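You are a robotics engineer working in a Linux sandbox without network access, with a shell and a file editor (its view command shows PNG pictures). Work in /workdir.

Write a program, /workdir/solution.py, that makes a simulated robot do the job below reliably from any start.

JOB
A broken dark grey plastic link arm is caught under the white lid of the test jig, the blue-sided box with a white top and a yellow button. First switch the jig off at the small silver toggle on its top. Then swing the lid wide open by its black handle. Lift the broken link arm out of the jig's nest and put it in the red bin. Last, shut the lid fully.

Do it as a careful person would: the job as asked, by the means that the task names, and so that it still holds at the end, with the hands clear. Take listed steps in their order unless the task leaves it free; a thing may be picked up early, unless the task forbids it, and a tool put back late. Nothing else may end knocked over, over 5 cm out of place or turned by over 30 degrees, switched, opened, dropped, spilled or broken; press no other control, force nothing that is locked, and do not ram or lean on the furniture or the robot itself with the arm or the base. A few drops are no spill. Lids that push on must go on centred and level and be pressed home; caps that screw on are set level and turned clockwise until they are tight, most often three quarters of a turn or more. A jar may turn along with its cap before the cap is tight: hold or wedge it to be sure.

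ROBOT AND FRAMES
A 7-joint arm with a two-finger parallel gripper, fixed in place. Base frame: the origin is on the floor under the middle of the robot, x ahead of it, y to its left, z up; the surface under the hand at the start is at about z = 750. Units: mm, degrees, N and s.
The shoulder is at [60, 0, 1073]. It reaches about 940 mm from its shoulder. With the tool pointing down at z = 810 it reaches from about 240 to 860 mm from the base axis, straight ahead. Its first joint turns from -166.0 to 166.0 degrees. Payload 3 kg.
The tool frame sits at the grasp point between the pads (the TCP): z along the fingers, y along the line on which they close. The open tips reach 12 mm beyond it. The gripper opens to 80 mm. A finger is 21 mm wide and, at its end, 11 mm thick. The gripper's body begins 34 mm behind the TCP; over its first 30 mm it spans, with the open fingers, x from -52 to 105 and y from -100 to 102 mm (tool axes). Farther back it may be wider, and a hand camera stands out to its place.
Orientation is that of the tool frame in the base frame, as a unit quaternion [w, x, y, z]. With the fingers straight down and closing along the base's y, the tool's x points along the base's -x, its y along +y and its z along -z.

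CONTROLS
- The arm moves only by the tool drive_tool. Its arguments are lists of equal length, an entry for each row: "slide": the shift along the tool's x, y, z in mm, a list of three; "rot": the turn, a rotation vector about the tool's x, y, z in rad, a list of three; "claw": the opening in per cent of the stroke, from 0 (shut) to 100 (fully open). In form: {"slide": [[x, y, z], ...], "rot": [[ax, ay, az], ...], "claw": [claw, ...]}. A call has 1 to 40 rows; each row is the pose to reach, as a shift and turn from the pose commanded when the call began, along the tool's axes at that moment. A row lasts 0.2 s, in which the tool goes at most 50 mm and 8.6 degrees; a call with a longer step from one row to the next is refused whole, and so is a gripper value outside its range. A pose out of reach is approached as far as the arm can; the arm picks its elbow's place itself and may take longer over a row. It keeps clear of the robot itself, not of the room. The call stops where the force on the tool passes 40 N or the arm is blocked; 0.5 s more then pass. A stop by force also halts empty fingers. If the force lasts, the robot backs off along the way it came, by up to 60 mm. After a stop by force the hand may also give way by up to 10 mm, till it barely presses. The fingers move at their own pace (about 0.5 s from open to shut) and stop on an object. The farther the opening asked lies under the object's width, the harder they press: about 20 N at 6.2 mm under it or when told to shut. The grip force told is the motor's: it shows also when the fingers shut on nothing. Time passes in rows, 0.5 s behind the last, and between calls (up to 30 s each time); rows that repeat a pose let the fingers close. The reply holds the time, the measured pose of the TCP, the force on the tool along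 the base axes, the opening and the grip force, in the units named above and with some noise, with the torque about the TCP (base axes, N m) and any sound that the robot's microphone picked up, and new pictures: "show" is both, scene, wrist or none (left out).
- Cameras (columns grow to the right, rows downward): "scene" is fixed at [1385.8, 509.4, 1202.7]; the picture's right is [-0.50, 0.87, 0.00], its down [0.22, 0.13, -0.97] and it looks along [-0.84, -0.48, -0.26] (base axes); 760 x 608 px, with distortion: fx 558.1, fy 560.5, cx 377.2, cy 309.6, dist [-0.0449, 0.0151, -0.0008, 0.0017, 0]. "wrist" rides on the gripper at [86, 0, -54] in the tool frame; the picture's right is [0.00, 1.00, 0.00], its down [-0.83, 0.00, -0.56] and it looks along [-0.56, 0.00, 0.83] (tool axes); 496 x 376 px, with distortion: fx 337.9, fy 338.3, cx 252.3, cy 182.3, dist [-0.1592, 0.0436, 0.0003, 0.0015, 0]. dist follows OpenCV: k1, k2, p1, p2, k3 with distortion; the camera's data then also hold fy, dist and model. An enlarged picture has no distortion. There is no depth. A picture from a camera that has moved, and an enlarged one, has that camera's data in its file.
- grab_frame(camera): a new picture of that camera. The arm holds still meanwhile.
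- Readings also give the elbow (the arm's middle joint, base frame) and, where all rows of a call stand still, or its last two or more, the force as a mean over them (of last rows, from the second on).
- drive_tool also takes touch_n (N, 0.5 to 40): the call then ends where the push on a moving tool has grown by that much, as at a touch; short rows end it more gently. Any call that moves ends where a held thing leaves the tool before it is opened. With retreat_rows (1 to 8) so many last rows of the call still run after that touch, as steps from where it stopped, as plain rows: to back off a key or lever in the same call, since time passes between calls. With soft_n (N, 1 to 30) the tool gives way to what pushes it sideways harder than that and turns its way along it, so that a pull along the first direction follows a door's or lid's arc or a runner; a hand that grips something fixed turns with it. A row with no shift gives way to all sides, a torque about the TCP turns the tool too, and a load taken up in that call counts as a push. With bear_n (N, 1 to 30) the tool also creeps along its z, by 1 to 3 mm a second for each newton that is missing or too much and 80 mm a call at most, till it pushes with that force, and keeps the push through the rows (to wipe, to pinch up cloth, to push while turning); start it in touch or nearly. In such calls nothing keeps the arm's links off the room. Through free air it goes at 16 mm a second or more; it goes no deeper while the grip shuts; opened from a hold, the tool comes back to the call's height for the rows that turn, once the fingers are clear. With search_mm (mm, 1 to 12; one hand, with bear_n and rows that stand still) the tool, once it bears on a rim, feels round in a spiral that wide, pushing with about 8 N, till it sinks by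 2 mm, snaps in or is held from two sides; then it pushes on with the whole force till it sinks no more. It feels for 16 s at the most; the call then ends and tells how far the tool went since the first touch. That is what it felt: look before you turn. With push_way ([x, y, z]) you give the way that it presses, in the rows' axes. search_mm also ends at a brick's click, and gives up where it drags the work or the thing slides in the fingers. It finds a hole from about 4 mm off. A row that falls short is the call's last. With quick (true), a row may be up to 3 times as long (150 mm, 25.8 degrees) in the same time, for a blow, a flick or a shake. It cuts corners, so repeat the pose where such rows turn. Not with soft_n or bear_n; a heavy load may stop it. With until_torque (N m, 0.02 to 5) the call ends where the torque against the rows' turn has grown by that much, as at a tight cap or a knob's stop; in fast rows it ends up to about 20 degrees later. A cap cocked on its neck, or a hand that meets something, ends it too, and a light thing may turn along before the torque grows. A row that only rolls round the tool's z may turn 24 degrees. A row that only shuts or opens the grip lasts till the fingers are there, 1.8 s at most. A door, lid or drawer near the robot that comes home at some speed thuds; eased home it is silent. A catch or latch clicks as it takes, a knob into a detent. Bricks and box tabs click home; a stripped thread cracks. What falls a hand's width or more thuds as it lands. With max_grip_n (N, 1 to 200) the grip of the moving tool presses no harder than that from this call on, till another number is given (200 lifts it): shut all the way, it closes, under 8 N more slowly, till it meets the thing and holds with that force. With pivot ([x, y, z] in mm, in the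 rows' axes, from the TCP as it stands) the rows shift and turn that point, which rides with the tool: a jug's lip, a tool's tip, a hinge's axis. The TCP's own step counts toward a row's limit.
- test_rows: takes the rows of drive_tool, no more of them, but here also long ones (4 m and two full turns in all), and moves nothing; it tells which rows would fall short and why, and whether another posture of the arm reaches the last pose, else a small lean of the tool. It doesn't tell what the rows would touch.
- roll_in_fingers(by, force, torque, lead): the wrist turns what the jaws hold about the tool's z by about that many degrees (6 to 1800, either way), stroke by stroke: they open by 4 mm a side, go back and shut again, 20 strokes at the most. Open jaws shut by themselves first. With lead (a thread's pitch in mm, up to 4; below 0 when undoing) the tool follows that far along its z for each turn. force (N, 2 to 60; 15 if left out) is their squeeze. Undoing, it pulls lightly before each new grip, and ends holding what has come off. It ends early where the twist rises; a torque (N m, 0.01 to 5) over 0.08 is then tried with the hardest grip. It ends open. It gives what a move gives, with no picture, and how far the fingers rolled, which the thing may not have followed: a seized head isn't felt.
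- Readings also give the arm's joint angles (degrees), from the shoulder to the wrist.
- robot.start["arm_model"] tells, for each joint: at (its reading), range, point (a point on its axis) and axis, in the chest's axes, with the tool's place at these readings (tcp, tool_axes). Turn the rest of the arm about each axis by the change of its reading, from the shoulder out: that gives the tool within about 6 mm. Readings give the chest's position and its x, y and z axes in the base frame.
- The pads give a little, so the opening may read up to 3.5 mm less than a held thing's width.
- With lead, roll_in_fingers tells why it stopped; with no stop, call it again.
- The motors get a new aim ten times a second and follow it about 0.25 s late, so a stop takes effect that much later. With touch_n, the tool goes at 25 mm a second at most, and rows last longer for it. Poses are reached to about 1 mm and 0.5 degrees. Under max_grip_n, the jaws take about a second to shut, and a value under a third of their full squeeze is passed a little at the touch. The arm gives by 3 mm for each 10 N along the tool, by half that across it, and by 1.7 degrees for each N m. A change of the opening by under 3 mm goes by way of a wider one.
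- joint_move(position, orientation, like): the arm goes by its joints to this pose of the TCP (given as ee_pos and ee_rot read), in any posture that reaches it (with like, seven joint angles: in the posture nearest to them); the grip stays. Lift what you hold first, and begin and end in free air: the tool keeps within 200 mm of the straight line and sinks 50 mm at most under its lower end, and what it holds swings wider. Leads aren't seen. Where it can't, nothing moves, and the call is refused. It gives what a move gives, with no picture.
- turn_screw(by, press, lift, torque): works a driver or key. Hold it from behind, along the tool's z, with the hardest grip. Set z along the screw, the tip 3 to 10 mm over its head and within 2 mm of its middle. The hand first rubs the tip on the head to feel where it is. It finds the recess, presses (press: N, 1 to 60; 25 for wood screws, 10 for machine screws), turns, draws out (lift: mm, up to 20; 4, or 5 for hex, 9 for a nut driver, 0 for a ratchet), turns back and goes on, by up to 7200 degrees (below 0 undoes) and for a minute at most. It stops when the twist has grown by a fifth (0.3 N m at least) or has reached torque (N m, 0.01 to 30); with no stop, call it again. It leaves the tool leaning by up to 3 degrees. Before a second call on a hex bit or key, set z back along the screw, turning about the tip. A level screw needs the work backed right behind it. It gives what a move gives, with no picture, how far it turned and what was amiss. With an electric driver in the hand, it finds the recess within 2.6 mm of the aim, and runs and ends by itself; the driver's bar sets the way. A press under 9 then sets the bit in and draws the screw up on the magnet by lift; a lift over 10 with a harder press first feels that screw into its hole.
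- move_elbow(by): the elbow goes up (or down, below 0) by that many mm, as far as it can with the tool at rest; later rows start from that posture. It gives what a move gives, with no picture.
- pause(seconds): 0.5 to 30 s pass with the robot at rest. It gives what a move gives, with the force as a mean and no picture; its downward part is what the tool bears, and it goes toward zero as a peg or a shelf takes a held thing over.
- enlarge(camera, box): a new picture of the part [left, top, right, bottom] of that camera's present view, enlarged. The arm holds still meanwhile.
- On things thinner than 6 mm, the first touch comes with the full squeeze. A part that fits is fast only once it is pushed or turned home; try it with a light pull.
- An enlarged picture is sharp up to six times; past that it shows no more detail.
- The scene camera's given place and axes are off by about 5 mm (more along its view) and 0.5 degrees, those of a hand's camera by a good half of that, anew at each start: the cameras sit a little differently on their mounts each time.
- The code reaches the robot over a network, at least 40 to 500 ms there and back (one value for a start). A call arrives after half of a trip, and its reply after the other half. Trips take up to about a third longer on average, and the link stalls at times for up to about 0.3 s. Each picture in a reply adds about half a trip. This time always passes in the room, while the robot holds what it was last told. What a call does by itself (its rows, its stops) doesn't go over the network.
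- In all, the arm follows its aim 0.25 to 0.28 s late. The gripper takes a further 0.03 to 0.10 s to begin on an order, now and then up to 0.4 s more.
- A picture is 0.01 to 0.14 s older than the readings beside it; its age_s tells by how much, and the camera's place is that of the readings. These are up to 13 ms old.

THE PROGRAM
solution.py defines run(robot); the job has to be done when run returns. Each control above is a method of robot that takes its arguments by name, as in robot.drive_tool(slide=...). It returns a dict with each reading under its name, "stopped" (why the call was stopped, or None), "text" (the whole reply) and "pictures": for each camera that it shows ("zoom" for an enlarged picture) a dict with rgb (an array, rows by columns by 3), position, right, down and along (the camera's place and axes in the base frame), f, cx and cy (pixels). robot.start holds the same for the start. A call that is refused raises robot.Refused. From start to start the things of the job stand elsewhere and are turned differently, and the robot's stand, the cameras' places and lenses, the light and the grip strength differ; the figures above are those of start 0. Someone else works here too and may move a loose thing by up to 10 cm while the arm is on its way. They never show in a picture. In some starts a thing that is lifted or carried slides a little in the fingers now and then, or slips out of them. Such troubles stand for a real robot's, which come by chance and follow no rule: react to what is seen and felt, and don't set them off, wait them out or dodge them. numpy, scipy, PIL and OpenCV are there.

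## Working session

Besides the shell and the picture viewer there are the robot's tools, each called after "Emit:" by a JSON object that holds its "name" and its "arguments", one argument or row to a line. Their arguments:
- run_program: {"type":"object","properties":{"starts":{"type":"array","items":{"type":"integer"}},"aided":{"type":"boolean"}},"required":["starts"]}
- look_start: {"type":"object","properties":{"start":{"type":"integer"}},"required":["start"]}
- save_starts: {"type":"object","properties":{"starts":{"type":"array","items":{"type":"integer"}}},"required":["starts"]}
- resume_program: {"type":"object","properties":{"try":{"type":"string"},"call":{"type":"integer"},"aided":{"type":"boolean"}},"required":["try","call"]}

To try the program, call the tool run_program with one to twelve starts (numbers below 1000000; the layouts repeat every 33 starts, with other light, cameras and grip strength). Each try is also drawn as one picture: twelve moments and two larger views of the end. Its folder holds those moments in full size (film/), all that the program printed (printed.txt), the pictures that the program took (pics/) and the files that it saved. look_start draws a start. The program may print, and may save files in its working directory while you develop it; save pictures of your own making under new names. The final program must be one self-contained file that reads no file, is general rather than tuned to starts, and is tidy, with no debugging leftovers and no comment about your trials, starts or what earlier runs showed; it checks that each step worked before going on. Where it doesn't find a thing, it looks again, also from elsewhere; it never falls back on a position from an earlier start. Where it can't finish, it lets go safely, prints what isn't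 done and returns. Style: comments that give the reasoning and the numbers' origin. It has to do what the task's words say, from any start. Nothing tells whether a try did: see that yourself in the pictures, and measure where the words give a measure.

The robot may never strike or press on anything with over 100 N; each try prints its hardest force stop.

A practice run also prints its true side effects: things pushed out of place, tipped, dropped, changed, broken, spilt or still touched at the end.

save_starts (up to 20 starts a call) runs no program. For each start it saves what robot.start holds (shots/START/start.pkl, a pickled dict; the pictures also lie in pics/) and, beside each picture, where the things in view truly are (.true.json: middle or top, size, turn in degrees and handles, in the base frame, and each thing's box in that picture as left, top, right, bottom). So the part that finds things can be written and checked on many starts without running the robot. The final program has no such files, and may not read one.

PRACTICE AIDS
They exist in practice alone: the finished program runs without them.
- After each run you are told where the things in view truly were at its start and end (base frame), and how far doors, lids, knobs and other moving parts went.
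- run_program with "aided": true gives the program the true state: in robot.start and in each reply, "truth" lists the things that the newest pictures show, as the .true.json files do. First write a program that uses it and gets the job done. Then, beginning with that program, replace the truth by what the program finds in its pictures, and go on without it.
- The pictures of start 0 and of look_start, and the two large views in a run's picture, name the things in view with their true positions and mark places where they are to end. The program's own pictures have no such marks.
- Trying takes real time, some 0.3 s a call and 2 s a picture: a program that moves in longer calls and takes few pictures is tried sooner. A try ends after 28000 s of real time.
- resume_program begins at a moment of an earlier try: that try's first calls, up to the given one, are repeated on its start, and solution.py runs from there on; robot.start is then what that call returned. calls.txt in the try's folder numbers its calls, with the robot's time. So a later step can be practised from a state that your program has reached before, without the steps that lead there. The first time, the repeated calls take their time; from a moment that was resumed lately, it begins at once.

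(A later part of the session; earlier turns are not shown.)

Emit:
{"name": "run_program", "arguments": {
  "starts": [990,991,992,993,994,995,996,997,998,999,1000]
}}

```text
start 990: the program ran to its end; ended at 226 s after 82 calls; force stops 0; side effects: none; picture: runs/021_start990/film.png
truly, at the start (base frame, mm): pad tester switch middle [594.0, -628.0, 799.0], turned to 22.0 degrees (shut -22.0, open 22.0); tester lid middle [610.0, -525.0, 814.0], turned to 11.8 degrees (shut 0.0, open 105.0); broken link arm middle [593.0, -520.0, 793.0], turned 0.0 degrees; reject bin middle [821.0, 334.0, 812.0], turned 172.0 degrees; check scale tare button middle [499.0, -80.0, 769.0], slid to -0.0 (shut 0.0, open 2.0); swivel collar middle [845.0, -102.0, 894.0], turned to -0.0 degrees (shut -90.0, open 90.0); check scale middle [585.0, -25.0, 759.0], turned -90.0 degrees
truly, at the end (base frame, mm): pad tester switch middle [582.0, -628.0, 799.0], turned to -22.0 degrees (shut -22.0, open 22.0); tester lid middle [608.0, -525.0, 801.0], turned to -0.0 degrees (shut 0.0, open 105.0); reject bin middle [821.0, 334.0, 813.0], turned 172.0 degrees; test button middle [530.0, -628.0, 794.0], slid to -0.0 (shut 0.0, open 4.0); wide cable end middle [607.0, -734.0, 754.0], turned 141.0 degrees; small cable end middle [644.0, -750.0, 753.0], turned 131.0 degrees; wide cable end middle [675.0, -737.0, 754.0], turned 125.0 degrees; empty pulp tray middle [565.0, -280.0, 801.0], turned -88.0 degrees; loose lead end middle [655.0, -786.0, 754.0]; speed dial middle [828.0, -535.0, 825.0], turned to 0.0 degrees (shut -120.0, open 120.0); small cable end middle [707.0, -755.0, 753.0], turned 115.0 degrees; wide cable end middle [740.0, -721.0, 754.0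], turned 111.0 degrees; loose lead end middle [674.0, -793.0, 754.0]; direction switch middle [834.0, -592.0, 824.0], turned to 22.0 degrees (shut -22.0, open 22.0); stop button middle [825.0, -478.0, 819.0], slid to -0.0 (shut 0.0, open 4.0); emergency stop knob middle [845.0, -658.0, 840.0], slid to 0.0 (shut 0.0, open 8.0)
truly, parts that move: pad tester switch turns from -22 (shut) to 22 (open) degrees: 22 at the start, -22 to 22 on the way, -22 at the end; tester lid turns from 0 (shut) to 105 (open) degrees: 11.8 at the start, -0 to 101.7 on the way, -0 at the end; check scale tare button slides from 0 (shut) to 2 (open) mm: -0 at the start, -0 to -0 on the way, -0 at the end; swivel collar turns from -90 (shut) to 90 (open) degrees: -0 at the start, -0 to -0 on the way, -0 at the end; test button slides from 0 (shut) to 4 (open) mm: -0 at the start, -0 to -0 on the way, -0 at the end; speed dial turns from -120 (shut) to 120 (open) degrees: 0 at the start, 0 to 0 on the way, 0 at the end; stop button slides from 0 (shut) to 4 (open) mm: -0 at the start, -0 to -0 on the way, -0 at the end; direction switch turns from -22 (shut) to 22 (open) degrees: 22 at the start, 22 to 22 on the way, 22 at the end
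Done: the jig is off, the link is in the red bin and the lid is shut.

start 991: the program ran to its end; ended at 181 s after 67 calls; force stops 0; side effects: none; picture: runs/021_start991/film.png
truly, at the start (base frame, mm): pad tester switch middle [594.0, -578.0, 799.0], turned to 22.0 degrees (shut -22.0, open 22.0); tester lid middle [610.0, -475.0, 814.0], turned to 11.8 degrees (shut 0.0, open 105.0); broken link arm middle [593.0, -470.0, 793.0], turned 0.0 degrees; reject bin middle [835.0, 372.0, 812.0], turned -150.0 degrees
truly, at the end (base frame, mm): pad tester switch middle [582.0, -578.0, 799.0], turned to -22.0 degrees (shut -22.0, open 22.0); tester lid middle [608.0, -475.0, 801.0], turned to -0.0 degrees (shut 0.0, open 105.0); broken link arm middle [859.0, 392.0, 762.0], turned 152.0 degrees; reject bin middle [834.0, 370.0, 813.0], turned -150.0 degrees; test button middle [530.0, -578.0, 794.0], slid to -0.0 (shut 0.0, open 4.0); wide cable end middle [607.0, -684.0, 754.0], turned 141.0 degrees; small cable end middle [644.0, -700.0, 753.0], turned 131.0 degrees; wide cable end middle [675.0, -687.0, 754.0], turned 125.0 degrees; empty pulp tray middle [565.0, -230.0, 801.0], turned -88.0 degrees; loose lead end middle [655.0, -736.0, 754.0]; speed dial middle [828.0, -485.0, 825.0], turned to 0.0 degrees (shut -120.0, open 120.0); small cable end middle [707.0, -705.0, 753.0], turned 115.0 degrees; wide cable end middle [740.0, -671.0, 754.0], turned 111.0 degrees; loose lead end middle [674.0, -743.0, 754.0]; direction switch middle [834.0, -542.0, 824.0], turned to 22.0 degrees (shut -22.0, open 22.0); stop button middle [825.0, -428.0, 819.0], slid to -0.0 (shut 0.0, open 4.0)
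truly, parts that move: pad tester switch turns from -22 (shut) to 22 (open) degrees: 22 at the start, -22 to 22 on the way, -22 at the end; tester lid turns from 0 (shut) to 105 (open) degrees: 11.8 at the start, -0 to 101.8 on the way, -0 at the end; swivel collar turns from -90 (shut) to 90 (open) degrees: -0 at the start, -0 to -0 on the way, -0 at the end; check scale tare button slides from 0 (shut) to 2 (open) mm: -0 at the start, -0 to -0 on the way, -0 at the end; test button slides from 0 (shut) to 4 (open) mm: -0 at the start, -0 to -0 on the way, -0 at the end; speed dial turns from -120 (shut) to 120 (open) degrees: 0 at the start, 0 to 0 on the way, 0 at the end; stop button slides from 0 (shut) to 4 (open) mm: -0 at the start, -0 to -0 on the way, -0 at the end; direction switch turns from -22 (shut) to 22 (open) degrees: 22 at the start, 22 to 22 on the way, 22 at the end
Done: the jig is off, the link is in the red bin and the lid is shut.

start 992: the program ran to its end; ended at 220 s after 78 calls; force stops 0; side effects: none; picture: runs/021_start992/film.png
truly, at the start (base frame, mm): pad tester switch middle [644.0, -578.0, 799.0], turned to 22.0 degrees (shut -22.0, open 22.0); tester lid middle [660.0, -475.0, 814.0], turned to 11.8 degrees (shut 0.0, open 105.0); broken link arm middle [643.0, -470.0, 793.0], turned 0.0 degrees; reject bin middle [895.0, 321.0, 812.0], turned -106.0 degrees
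truly, at the end (base frame, mm): pad tester switch middle [632.0, -578.0, 799.0], turned to -22.0 degrees (shut -22.0, open 22.0); tester lid middle [658.0, -475.0, 801.0], turned to -0.0 degrees (shut 0.0, open 105.0); reject bin middle [895.0, 321.0, 812.0], turned -106.0 degrees; test button middle [580.0, -578.0, 794.0], slid to -0.0 (shut 0.0, open 4.0); wide cable end middle [657.0, -684.0, 754.0], turned 141.0 degrees; small cable end middle [694.0, -700.0, 753.0], turned 131.0 degrees; wide cable end middle [725.0, -687.0, 754.0], turned 125.0 degrees; empty pulp tray middle [615.0, -230.0, 801.0], turned -88.0 degrees; loose lead end middle [705.0, -736.0, 754.0]; speed dial middle [878.0, -485.0, 825.0], turned to 0.0 degrees (shut -120.0, open 120.0); small cable end middle [757.0, -705.0, 753.0], turned 115.0 degrees; wide cable end middle [790.0, -671.0, 754.0], turned 111.0 degrees; direction switch middle [884.0, -542.0, 824.0], turned to 22.0 degrees (shut -22.0, open 22.0); loose lead end middle [724.0, -743.0, 754.0]; stop button middle [875.0, -428.0, 819.0], slid to -0.0 (shut 0.0, open 4.0); emergency stop knob middle [895.0, -608.0, 840.0], slid to 0.0 (shut 0.0, open 8.0)
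truly, parts that move: pad tester switch turns from -22 (shut) to 22 (open) degrees: 22 at the start, -22 to 22 on the way, -22 at the end; tester lid turns from 0 (shut) to 105 (open) degrees: 11.8 at the start, -0 to 94.9 on the way, -0 at the end; check scale tare button slides from 0 (shut) to 2 (open) mm: -0 at the start, -0 to -0 on the way, -0 at the end; swivel collar turns from -90 (shut) to 90 (open) degrees: -0 at the start, -0 to -0 on the way, -0 at the end; test button slides from 0 (shut) to 4 (open) mm: -0 at the start, -0 to -0 on the way, -0 at the end; speed dial turns from -120 (shut) to 120 (open) degrees: 0 at the start, 0 to 0 on the way, 0 at the end; stop button slides from 0 (shut) to 4 (open) mm: -0 at the start, -0 to -0 on the way, -0 at the end; direction switch turns from -22 (shut) to 22 (open) degrees: 22 at the start, 22 to 22 on the way, 22 at the end
Done: the jig is off, the link is in the red bin and the lid is shut.

start 993: the program ran to its end; ended at 167 s after 67 calls; force stops 0; side effects: none; picture: runs/021_start993/film.png
truly, at the start (base frame, mm): pad tester switch middle [594.0, -578.0, 799.0], turned to 22.0 degrees (shut -22.0, open 22.0); tester lid middle [610.0, -475.0, 814.0], turned to 11.8 degrees (shut 0.0, open 105.0); broken link arm middle [593.0, -470.0, 793.0], turned 0.0 degrees; reject bin middle [790.0, 353.0, 812.0], turned -2.0 degrees
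truly, at the end (base frame, mm): pad tester switch middle [582.0, -578.0, 799.0], turned to -22.0 degrees (shut -22.0, open 22.0); tester lid middle [608.0, -475.0, 801.0], turned to -0.0 degrees (shut 0.0, open 105.0); broken link arm middle [795.0, 378.0, 762.0], turned 158.0 degrees; reject bin middle [790.0, 353.0, 813.0], turned -2.0 degrees; test button middle [530.0, -578.0, 794.0], slid to -0.0 (shut 0.0, open 4.0); wide cable end middle [607.0, -684.0, 754.0], turned 141.0 degrees; small cable end middle [644.0, -700.0, 753.0], turned 131.0 degrees; wide cable end middle [675.0, -687.0, 754.0], turned 125.0 degrees; empty pulp tray middle [565.0, -230.0, 801.0], turned -88.0 degrees; loose lead end middle [654.0, -736.0, 754.0]; speed dial middle [828.0, -485.0, 825.0], turned to 0.0 degrees (shut -120.0, open 120.0); small cable end middle [707.0, -705.0, 753.0], turned 115.0 degrees; wide cable end middle [740.0, -671.0, 754.0], turned 111.0 degrees; direction switch middle [834.0, -542.0, 824.0], turned to 22.0 degrees (shut -22.0, open 22.0); loose lead end middle [674.0, -744.0, 754.0]; stop button middle [825.0, -428.0, 819.0], slid to -0.0 (shut 0.0, open 4.0)
truly, parts that move: pad tester switch turns from -22 (shut) to 22 (open) degrees: 22 at the start, -22 to 22 on the way, -22 at the end; tester lid turns from 0 (shut) to 105 (open) degrees: 11.8 at the start, -0 to 103.2 on the way, -0 at the end; check scale tare button slides from 0 (shut) to 2 (open) mm: -0 at the start, -0 to -0 on the way, -0 at the end; swivel collar turns from -90 (shut) to 90 (open) degrees: -0 at the start, -0 to -0 on the way, -0 at the end; lead tester switch turns from -22 (shut) to 22 (open) degrees: -22 at the start, -22 to -22 on the way, -22 at the end; test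 button slides from 0 (shut) to 4 (open) mm: -0 at the start, -0 to -0 on the way, -0 at the end; speed dial turns from -120 (shut) to 120 (open) degrees: 0 at the start, 0 to 0 on the way, 0 at the end; stop button slides from 0 (shut) to 4 (open) mm: -0 at the start, -0 to -0 on the way, -0 at the end
Done: the jig is off, the link is in the red bin and the lid is shut.

start 994: the program ran to its end; ended at 168 s after 68 calls; force stops 0; side effects: none; picture: runs/021_start994/film.png
truly, at the start (base frame, mm): pad tester switch middle [594.0, -528.0, 799.0], turned to 22.0 degrees (shut -22.0, open 22.0); tester lid middle [610.0, -425.0, 814.0], turned to 11.8 degrees (shut 0.0, open 105.0); broken link arm middle [593.0, -420.0, 793.0], turned 0.0 degrees; reject bin middle [818.0, 370.0, 812.0], turned 89.0 degrees
truly, at the end (base frame, mm): pad tester switch middle [582.0, -528.0, 799.0], turned to -22.0 degrees (shut -22.0, open 22.0); tester lid middle [608.0, -425.0, 801.0], turned to -0.0 degrees (shut 0.0, open 105.0); broken link arm middle [831.0, 390.0, 762.0], turned -118.0 degrees; reject bin middle [818.0, 370.0, 812.0], turned 89.0 degrees; test button middle [530.0, -528.0, 794.0], slid to -0.0 (shut 0.0, open 4.0); wide cable end middle [607.0, -634.0, 754.0], turned 141.0 degrees; small cable end middle [644.0, -650.0, 753.0], turned 131.0 degrees; wide cable end middle [675.0, -637.0, 754.0], turned 125.0 degrees; empty pulp tray middle [565.0, -180.0, 801.0], turned -88.0 degrees; loose lead end middle [654.0, -686.0, 754.0]; speed dial middle [828.0, -435.0, 825.0], turned to 0.0 degrees (shut -120.0, open 120.0); small cable end middle [707.0, -655.0, 753.0], turned 115.0 degrees; wide cable end middle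 [740.0, -621.0, 754.0], turned 111.0 degrees; direction switch middle [834.0, -492.0, 824.0], turned to 22.0 degrees (shut -22.0, open 22.0); loose lead end middle [674.0, -694.0, 754.0]; stop button middle [825.0, -378.0, 819.0], slid to -0.0 (shut 0.0, open 4.0)
truly, parts that move: pad tester switch turns from -22 (shut) to 22 (open) degrees: 22 at the start, -22 to 22 on the way, -22 at the end; tester lid turns from 0 (shut) to 105 (open) degrees: 11.8 at the start, -0 to 103.2 on the way, -0 at the end; check scale tare button slides from 0 (shut) to 2 (open) mm: -0 at the start, -0 to -0 on the way, -0 at the end; swivel collar turns from -90 (shut) to 90 (open) degrees: -0 at the start, -0 to -0 on the way, -0 at the end; lead tester switch turns from -22 (shut) to 22 (open) degrees: -22 at the start, -22 to -22 on the way, -22 at the end; start button slides from 0 (shut) to 4 (open) mm: -0 at the start, -0 to -0 on the way, -0 at the end; test button slides from 0 (shut) to 4 (open) mm: -0 at the start, -0 to -0 on the way, -0 at the end; speed dial turns from -120 (shut) to 120 (open) degrees: 0 at the start, 0 to 0 on the way, 0 at the end
Done: the jig is off, the link is in the red bin and the lid is shut.

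start 995: the program ran to its end; ended at 174 s after 67 calls; force stops 0; side effects: none; picture: runs/021_start995/film.png
truly, at the start (base frame, mm): pad tester switch middle [594.0, -578.0, 799.0], turned to 22.0 degrees (shut -22.0, open 22.0); tester lid middle [610.0, -475.0, 814.0], turned to 11.8 degrees (shut 0.0, open 105.0); broken link arm middle [593.0, -470.0, 793.0], turned 0.0 degrees; reject bin middle [833.0, 349.0, 812.0], turned 70.0 degrees; empty pulp tray middle [565.0, -230.0, 801.0], turned -88.0 degrees; check scale tare button middle [499.0, -30.0, 769.0], slid to -0.0 (shut 0.0, open 2.0)
truly, at the end (base frame, mm): pad tester switch middle [582.0, -578.0, 799.0], turned to -22.0 degrees (shut -22.0, open 22.0); tester lid middle [608.0, -475.0, 801.0], turned to -0.0 degrees (shut 0.0, open 105.0); reject bin middle [833.0, 349.0, 813.0], turned 70.0 degrees; test button middle [530.0, -578.0, 794.0], slid to -0.0 (shut 0.0, open 4.0); wide cable end middle [607.0, -684.0, 754.0], turned 141.0 degrees; small cable end middle [644.0, -700.0, 753.0], turned 131.0 degrees; wide cable end middle [675.0, -687.0, 754.0], turned 125.0 degrees; empty pulp tray middle [565.0, -230.0, 801.0], turned -88.0 degrees; loose lead end middle [654.0, -736.0, 754.0]; speed dial middle [828.0, -485.0, 825.0], turned to 0.0 degrees (shut -120.0, open 120.0); small cable end middle [707.0, -705.0, 753.0], turned 115.0 degrees; wide cable end middle [740.0, -671.0, 754.0], turned 111.0 degrees; direction switch middle [834.0, -542.0, 824.0], turned to 22.0 degrees (shut -22.0, open 22.0); loose lead end middle [674.0, -744.0, 754.0]; stop button middle [825.0, -428.0, 819.0], slid to -0.0 (shut 0.0, open 4.0); emergency stop knob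 middle [845.0, -608.0, 840.0], slid to 0.0 (shut 0.0, open 8.0)
truly, parts that move: pad tester switch turns from -22 (shut) to 22 (open) degrees: 22 at the start, -22 to 22 on the way, -22 at the end; tester lid turns from 0 (shut) to 105 (open) degrees: 11.8 at the start, -0 to 102.7 on the way, -0 at the end; check scale tare button slides from 0 (shut) to 2 (open) mm: -0 at the start, -0 to -0 on the way, -0 at the end; swivel collar turns from -90 (shut) to 90 (open) degrees: -0 at the start, -0 to -0 on the way, -0 at the end; lead tester switch turns from -22 (shut) to 22 (open) degrees: -22 at the start, -22 to -22 on the way, -22 at the end; test button slides from 0 (shut) to 4 (open) mm: -0 at the start, -0 to -0 on the way, -0 at the end; speed dial turns from -120 (shut) to 120 (open) degrees: 0 at the start, 0 to 0 on the way, 0 at the end; stop button slides from 0 (shut) to 4 (open) mm: -0 at the start, -0 to -0 on the way, -0 at the end
Done: the jig is off, the link is in the red bin and the lid is shut.

start 996: the program ran to its end; ended at 177 s after 67 calls; force stops 0; side effects: none; picture: runs/021_start996/film.png
truly, at the start (base frame, mm): pad tester switch middle [594.0, -578.0, 799.0], turned to 22.0 degrees (shut -22.0, open 22.0); tester lid middle [610.0, -475.0, 814.0], turned to 11.8 degrees (shut 0.0, open 105.0); broken link arm middle [593.0, -470.0, 793.0], turned 0.0 degrees; reject bin middle [804.0, 359.0, 812.0], turned 175.0 degrees
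truly, at the end (base frame, mm): pad tester switch middle [582.0, -578.0, 799.0], turned to -22.0 degrees (shut -22.0, open 22.0); tester lid middle [608.0, -475.0, 801.0], turned to -0.0 degrees (shut 0.0, open 105.0); reject bin middle [804.0, 359.0, 813.0], turned 175.0 degrees; test button middle [530.0, -578.0, 794.0], slid to -0.0 (shut 0.0, open 4.0); wide cable end middle [607.0, -684.0, 754.0], turned 141.0 degrees; small cable end middle [644.0, -700.0, 753.0], turned 131.0 degrees; wide cable end middle [675.0, -687.0, 754.0], turned 125.0 degrees; empty pulp tray middle [565.0, -230.0, 801.0], turned -88.0 degrees; loose lead end middle [655.0, -736.0, 754.0]; speed dial middle [828.0, -485.0, 825.0], turned to 0.0 degrees (shut -120.0, open 120.0); small cable end middle [707.0, -705.0, 753.0], turned 115.0 degrees; wide cable end middle [740.0, -671.0, 754.0], turned 111.0 degrees; loose lead end middle [674.0, -743.0, 754.0]; direction switch middle [834.0, -542.0, 824.0], turned to 22.0 degrees (shut -22.0, open 22.0); stop button middle [825.0, -428.0, 819.0], slid to -0.0 (shut 0.0, open 4.0); emergency stop knob middle [845.0, -608.0, 840.0], slid to 0.0 (shut 0.0, open 8.0)
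truly, parts that move: pad tester switch turns from -22 (shut) to 22 (open) degrees: 22 at the start, -22 to 22 on the way, -22 at the end; tester lid turns from 0 (shut) to 105 (open) degrees: 11.8 at the start, -0 to 101.9 on the way, -0 at the end; check scale tare button slides from 0 (shut) to 2 (open) mm: -0 at the start, -0 to -0 on the way, -0 at the end; swivel collar turns from -90 (shut) to 90 (open) degrees: -0 at the start, -0 to -0 on the way, -0 at the end; lead tester switch turns from -22 (shut) to 22 (open) degrees: -22 at the start, -22 to -22 on the way, -22 at the end; test button slides from 0 (shut) to 4 (open) mm: -0 at the start, -0 to -0 on the way, -0 at the end; speed dial turns from -120 (shut) to 120 (open) degrees: 0 at the start, 0 to 0 on the way, 0 at the end; stop button slides from 0 (shut) to 4 (open) mm: -0 at the start, -0 to -0 on the way, -0 at the end
Done: the jig is off, the link is in the red bin and the lid is shut.

start 997: the program ran to its end; ended at 187 s after 67 calls; force stops 0; side effects: none; picture: runs/021_start997/film.png
truly, at the start (base frame, mm): pad tester switch middle [594.0, -578.0, 799.0], turned to 22.0 degrees (shut -22.0, open 22.0); tester lid middle [610.0, -475.0, 814.0], turned to 11.8 degrees (shut 0.0, open 105.0); broken link arm middle [593.0, -470.0, 793.0], turned 0.0 degrees; reject bin middle [790.0, 391.0, 812.0], turned 172.0 degrees; check scale tare button middle [499.0, -30.0, 769.0], slid to -0.0 (shut 0.0, open 2.0); empty pulp tray middle [565.0, -230.0, 801.0], turned -88.0 degrees
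truly, at the end (base frame, mm): pad tester switch middle [582.0, -578.0, 799.0], turned to -22.0 degrees (shut -22.0, open 22.0); tester lid middle [608.0, -475.0, 801.0], turned to -0.0 degrees (shut 0.0, open 105.0); broken link arm middle [804.0, 460.0, 762.0], turned -172.0 degrees; reject bin middle [790.0, 391.0, 813.0], turned 172.0 degrees; test button middle [530.0, -578.0, 794.0], slid to -0.0 (shut 0.0, open 4.0); wide cable end middle [607.0, -684.0, 754.0], turned 141.0 degrees; small cable end middle [644.0, -700.0, 753.0], turned 131.0 degrees; wide cable end middle [675.0, -687.0, 754.0], turned 125.0 degrees; empty pulp tray middle [565.0, -230.0, 801.0], turned -88.0 degrees; loose lead end middle [654.0, -736.0, 754.0]; speed dial middle [828.0, -485.0, 825.0], turned to 0.0 degrees (shut -120.0, open 120.0); small cable end middle [707.0, -705.0, 753.0], turned 115.0 degrees; wide cable end middle [740.0, -671.0, 754.0], turned 111.0 degrees; direction switch middle [834.0, -542.0, 824.0], turned to 22.0 degrees (shut -22.0, open 22.0); loose lead end middle [674.0, -744.0, 754.0]; stop button middle [825.0, -428.0, 819.0], slid to -0.0 (shut 0.0, open 4.0)
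truly, parts that move: pad tester switch turns from -22 (shut) to 22 (open) degrees: 22 at the start, -22 to 22 on the way, -22 at the end; tester lid turns from 0 (shut) to 105 (open) degrees: 11.8 at the start, -0 to 104.3 on the way, -0 at the end; check scale tare button slides from 0 (shut) to 2 (open) mm: -0 at the start, -0 to -0 on the way, -0 at the end; swivel collar turns from -90 (shut) to 90 (open) degrees: -0 at the start, -0 to -0 on the way, -0 at the end; lead tester switch turns from -22 (shut) to 22 (open) degrees: -22 at the start, -22 to -22 on the way, -22 at the end; test button slides from 0 (shut) to 4 (open) mm: -0 at the start, -0 to -0 on the way, -0 at the end; speed dial turns from -120 (shut) to 120 (open) degrees: 0 at the start, 0 to 0 on the way, 0 at the end; stop button slides from 0 (shut) to 4 (open) mm: -0 at the start, -0 to -0 on the way, -0 at the end
Done: the jig is off, the link is in the red bin and the lid is shut.

start 998: the program ran to its end; ended at 214 s after 82 calls; force stops 0; side effects: none; picture: runs/021_start998/film.png
truly, at the start (base frame, mm): pad tester switch middle [593.0, -628.0, 799.0], turned to 22.0 degrees (shut -22.0, open 22.0); tester lid middle [610.0, -525.0, 814.0], turned to 11.8 degrees (shut 0.0, open 105.0); broken link arm middle [593.0, -520.0, 793.0], turned 0.0 degrees; reject bin middle [811.0, 317.0, 813.0], turned 162.0 degrees
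truly, at the end (base frame, mm): pad tester switch middle [582.0, -628.0, 799.0], turned to -22.0 degrees (shut -22.0, open 22.0); tester lid middle [608.0, -525.0, 801.0], turned to -0.0 degrees (shut 0.0, open 105.0); broken link arm middle [822.0, 386.0, 762.0], turned 179.0 degrees; reject bin middle [811.0, 317.0, 813.0], turned 162.0 degrees; test button middle [530.0, -628.0, 794.0], slid to -0.0 (shut 0.0, open 4.0); wide cable end middle [607.0, -734.0, 754.0], turned 141.0 degrees; small cable end middle [644.0, -750.0, 753.0], turned 131.0 degrees; wide cable end middle [675.0, -737.0, 754.0], turned 125.0 degrees; empty pulp tray middle [565.0, -280.0, 801.0], turned -88.0 degrees; loose lead end middle [654.0, -786.0, 754.0]; speed dial middle [828.0, -535.0, 825.0], turned to 0.0 degrees (shut -120.0, open 120.0); small cable end middle [707.0, -755.0, 753.0], turned 115.0 degrees; wide cable end middle [740.0, -721.0, 754.0], turned 111.0 degrees; direction switch middle [833.0, -592.0, 824.0], turned to 22.0 degrees (shut -22.0, open 22.0); loose lead end middle [674.0, -794.0, 754.0]; stop button middle [825.0, -478.0, 819.0], slid to -0.0 (shut 0.0, open 4.0)
truly, parts that move: pad tester switch turns from -22 (shut) to 22 (open) degrees: 22 at the start, -22 to 22 on the way, -22 at the end; tester lid turns from 0 (shut) to 105 (open) degrees: 11.8 at the start, -0 to 101.2 on the way, -0 at the end; check scale tare button slides from 0 (shut) to 2 (open) mm: -0 at the start, -0 to -0 on the way, -0 at the end; swivel collar turns from -90 (shut) to 90 (open) degrees: -0 at the start, -0 to -0 on the way, -0 at the end; test button slides from 0 (shut) to 4 (open) mm: -0 at the start, -0 to -0 on the way, -0 at the end; speed dial turns from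 -120 (shut) to 120 (open) degrees: 0 at the start, 0 to 0 on the way, 0 at the end; stop button slides from 0 (shut) to 4 (open) mm: -0 at the start, -0 to -0 on the way, -0 at the end; direction switch turns from -22 (shut) to 22 (open) degrees: 22 at the start, 22 to 22 on the way, 22 at the end
Done: the jig is off, the link is in the red bin and the lid is shut.

start 999: the program ran to its end; ended at 169 s after 68 calls; force stops 0; side effects: none; picture: runs/021_start999/film.png
truly, at the start (base frame, mm): pad tester switch middle [594.0, -578.0, 799.0], turned to 22.0 degrees (shut -22.0, open 22.0); tester lid middle [610.0, -475.0, 814.0], turned to 11.8 degrees (shut 0.0, open 105.0); broken link arm middle [593.0, -470.0, 793.0], turned 0.0 degrees; reject bin middle [832.0, 349.0, 812.0], turned -149.0 degrees; empty pulp tray middle [565.0, -230.0, 801.0], turned -88.0 degrees; check scale tare button middle [499.0, -30.0, 769.0], slid to -0.0 (shut 0.0, open 2.0)
truly, at the end (base frame, mm): pad tester switch middle [582.0, -578.0, 799.0], turned to -22.0 degrees (shut -22.0, open 22.0); tester lid middle [608.0, -475.0, 801.0], turned to -0.0 degrees (shut 0.0, open 105.0); reject bin middle [832.0, 349.0, 813.0], turned -149.0 degrees; test button middle [530.0, -578.0, 794.0], slid to -0.0 (shut 0.0, open 4.0); wide cable end middle [607.0, -684.0, 754.0], turned 141.0 degrees; small cable end middle [644.0, -700.0, 753.0], turned 131.0 degrees; wide cable end middle [675.0, -687.0, 754.0], turned 125.0 degrees; empty pulp tray middle [565.0, -230.0, 801.0], turned -88.0 degrees; loose lead end middle [654.0, -736.0, 754.0]; speed dial middle [828.0, -485.0, 825.0], turned to 0.0 degrees (shut -120.0, open 120.0); small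 cable end middle [707.0, -705.0, 753.0], turned 115.0 degrees; wide cable end middle [740.0, -671.0, 754.0], turned 111.0 degrees; direction switch middle [834.0, -542.0, 824.0], turned to 22.0 degrees (shut -22.0, open 22.0); loose lead end middle [674.0, -744.0, 754.0]; stop button middle [825.0, -428.0, 819.0], slid to -0.0 (shut 0.0, open 4.0); emergency stop knob middle [845.0, -608.0, 840.0], slid to 0.0 (shut 0.0, open 8.0)
truly, parts that move: pad tester switch turns from -22 (shut) to 22 (open) degrees: 22 at the start, -22 to 22 on the way, -22 at the end; tester lid turns from 0 (shut) to 105 (open) degrees: 11.8 at the start, -0 to 103.1 on the way, -0 at the end; check scale tare button slides from 0 (shut) to 2 (open) mm: -0 at the start, -0 to -0 on the way, -0 at the end; swivel collar turns from -90 (shut) to 90 (open) degrees: -0 at the start, -0 to -0 on the way, -0 at the end; lead tester switch turns from -22 (shut) to 22 (open) degrees: -22 at the start, -22 to -22 on the way, -22 at the end; test button slides from 0 (shut) to 4 (open) mm: -0 at the start, -0 to -0 on the way, -0 at the end; speed dial turns from -120 (shut) to 120 (open) degrees: 0 at the start, 0 to 0 on the way, 0 at the end; stop button slides from 0 (shut) to 4 (open) mm: -0 at the start, -0 to -0 on the way, -0 at the end
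Done: the jig is off, the link is in the red bin and the lid is shut.

start 1000: the program ran to its end; ended at 169 s after 68 calls; force stops 0; side effects: none; picture: runs/021_start1000/film.png
truly, at the start (base frame, mm): pad tester switch middle [594.0, -628.0, 799.0], turned to 22.0 degrees (shut -22.0, open 22.0); tester lid middle [610.0, -525.0, 814.0], turned to 11.8 degrees (shut 0.0, open 105.0); broken link arm middle [593.0, -520.0, 793.0], turned 0.0 degrees; reject bin middle [787.0, 328.0, 812.0], turned -179.0 degrees
truly, at the end (base frame, mm): pad tester switch middle [582.0, -628.0, 799.0], turned to -22.0 degrees (shut -22.0, open 22.0); tester lid middle [608.0, -525.0, 801.0], turned to -0.0 degrees (shut 0.0, open 105.0); broken link arm middle [786.0, 354.0, 762.0], turned 149.0 degrees; reject bin middle [787.0, 328.0, 813.0], turned -180.0 degrees; test button middle [530.0, -628.0, 794.0], slid to -0.0 (shut 0.0, open 4.0); wide cable end middle [607.0, -734.0, 754.0], turned 141.0 degrees; small cable end middle [644.0, -750.0, 753.0], turned 131.0 degrees; wide cable end middle [675.0, -737.0, 754.0], turned 125.0 degrees; empty pulp tray middle [565.0, -280.0, 801.0], turned -88.0 degrees; loose lead end middle [655.0, -786.0, 754.0]; speed dial middle [828.0, -535.0, 825.0], turned to 0.0 degrees (shut -120.0, open 120.0); small cable end middle [707.0, -755.0, 753.0], turned 115.0 degrees; wide cable end middle [740.0, -721.0, 754.0], turned 111.0 degrees; direction switch middle [834.0, -592.0, 824.0], turned to 22.0 degrees (shut -22.0, open 22.0); loose lead end middle [674.0, -793.0, 754.0]; stop button middle [825.0, -478.0, 819.0], slid to -0.0 (shut 0.0, open 4.0)
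truly, parts that move: pad tester switch turns from -22 (shut) to 22 (open) degrees: 22 at the start, -22 to 22 on the way, -22 at the end; tester lid turns from 0 (shut) to 105 (open) degrees: 11.8 at the start, -0 to 100.3 on the way, -0 at the end; check scale tare button slides from 0 (shut) to 2 (open) mm: -0 at the start, -0 to -0 on the way, -0 at the end; swivel collar turns from -90 (shut) to 90 (open) degrees: -0 at the start, -0 to -0 on the way, -0 at the end; speed dial turns from -120 (shut) to 120 (open) degrees: 0 at the start, 0 to 0 on the way, 0 at the end; stop button slides from 0 (shut) to 4 (open) mm: -0 at the start, -0 to -0 on the way, -0 at the end; direction switch turns from -22 (shut) to 22 (open) degrees: 22 at the start, 22 to 22 on the way, 22 at the end; start button slides from 0 (shut) to 4 (open) mm: -0 at the start, -0 to -0 on the way, -0 at the end
Done: the jig is off, the link is in the red bin and the lid is shut.
```

```bash
cd /workdir && cat dev/mont.py; for s in 990 991 992 993 994 995 996 997 998 999 1000; do echo $s $(ls runs/021_start$s/pics/*.png | wc -l) $(ls runs/021_start$s/pics/*.png | tail -3 | xargs -n1 basename); done; head -5 runs/021_start990/calls.txt | cut -c1-250
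```

```text
import cv2,numpy as np,glob,sys
def mont(fs,out='dev/t.jpg',cols=3,w=620):
    L=[]
    for f in fs:
        im=cv2.imread(f) if isinstance(f,str) else f
        im=cv2.resize(im,(w,int(w*.78)),interpolation=cv2.INTER_AREA if im.shape[1]>w else cv2.INTER_CUBIC)
        if isinstance(f,str): cv2.putText(im,f.split('/')[1][:14]+' '+f.split('/')[-1],(4,16),0,.5,(0,255,255),1)
        L.append(im)
    while len(L)%cols: L.append(L[0]*0)
    cv2.imwrite(out,np.vstack([np.hstack(L[i:i+cols]) for i in range(0,len(L),cols)]))
if __name__=='__main__':
    mont(sys.argv[3:],cols=int(sys.argv[1]),w=int(sys.argv[2]))
990 18 088_wrist.png 093_wrist.png 109_wrist.png
991 16 068_wrist.png 073_wrist.png 089_wrist.png
992 18 082_wrist.png 087_wrist.png 103_wrist.png
993 16 067_wrist.png 072_wrist.png 088_wrist.png
994 16 068_wrist.png 073_wrist.png 089_wrist.png
995 16 067_wrist.png 072_wrist.png 088_wrist.png
996 16 067_wrist.png 072_wrist.png 088_wrist.png
997 16 068_wrist.png 073_wrist.png 089_wrist.png
998 18 086_wrist.png 091_wrist.png 107_wrist.png
999 16 068_wrist.png 073_wrist.png 089_wrist.png
1000 16 068_wrist.png 073_wrist.png 089_wrist.png
1 2.9 s drive_tool
2 3.2 s grab_frame
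3 6.5 s drive_tool
4 6.8 s grab_frame
5 9.8 s drive_tool
```

```bash
cd /workdir && python3 dev/mont.py 4 440 $(for s in 990 991 992 993 994 995 996 997 998 999 1000; do ls runs/021_start$s/pics/*.png | tail -3 | head -1; done)
```

```text
(no output)
```

View /workdir/dev/t.jpg

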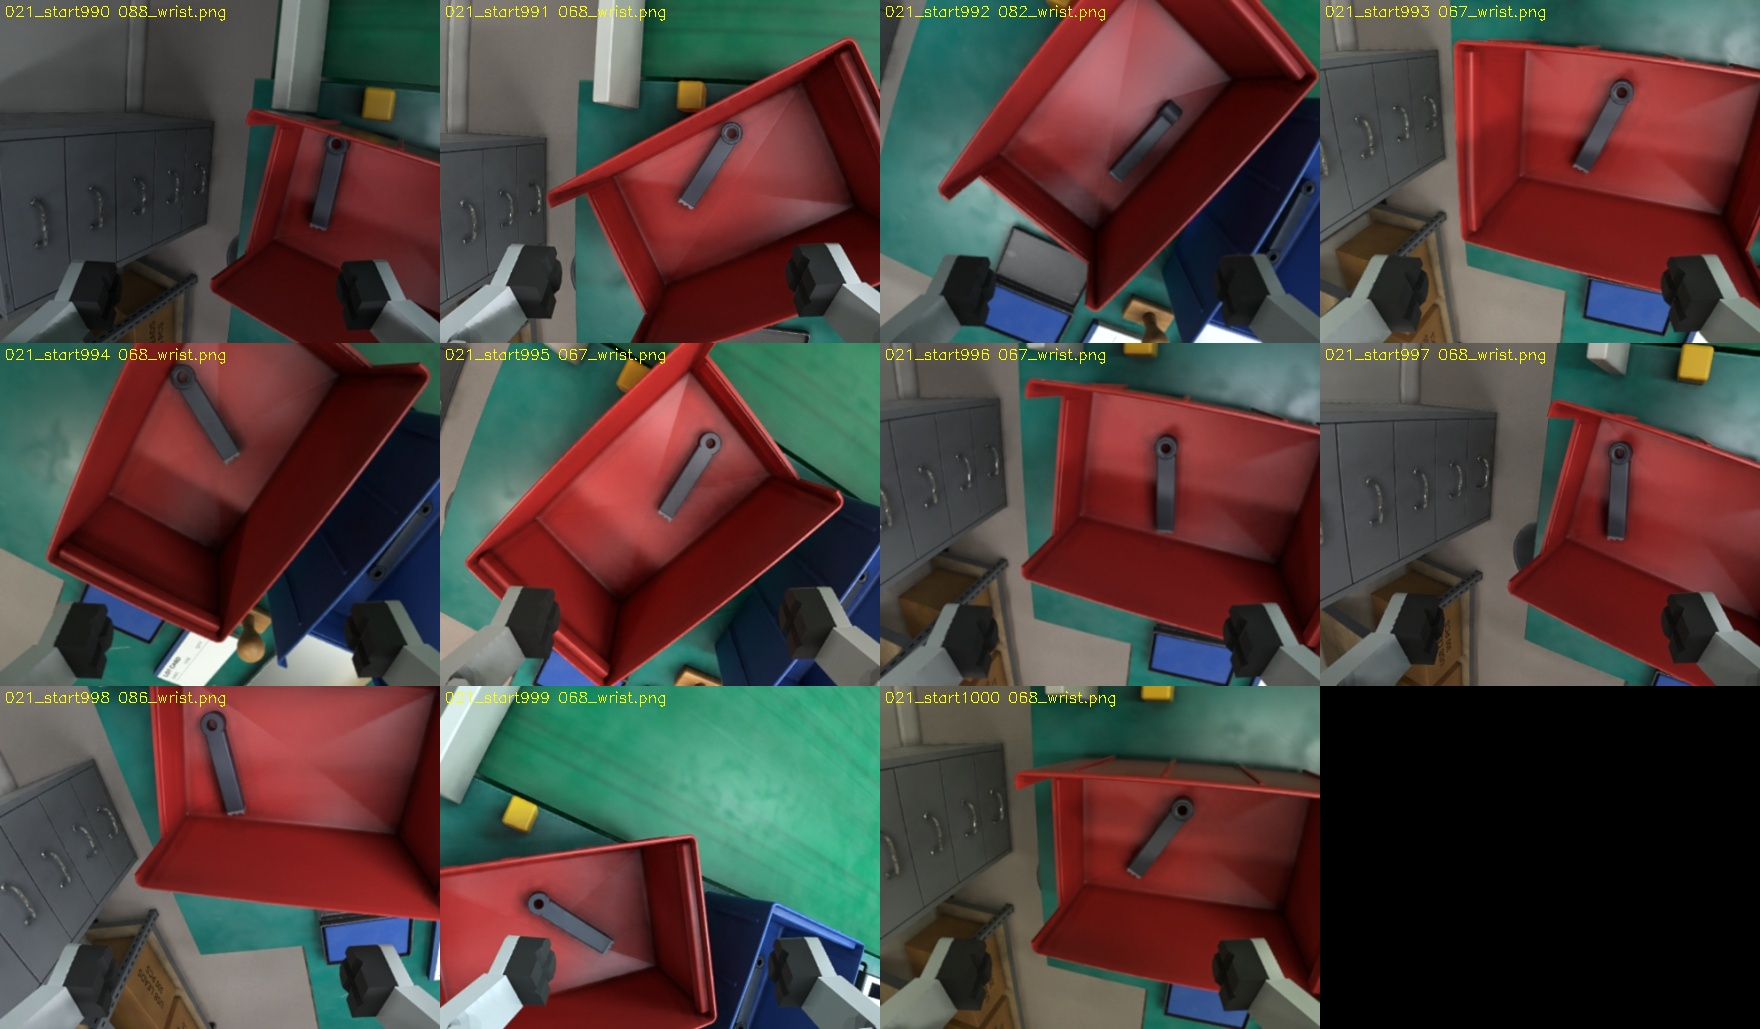

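```bash
cd /workdir && python3 dev/mont.py 3 440 $(for s in 990 992 998; do ls runs/021_start$s/pics/*.png | tail -7 | head -3; done); cp dev/t.jpg dev/t21.jpg
```

```text
(no output)
```

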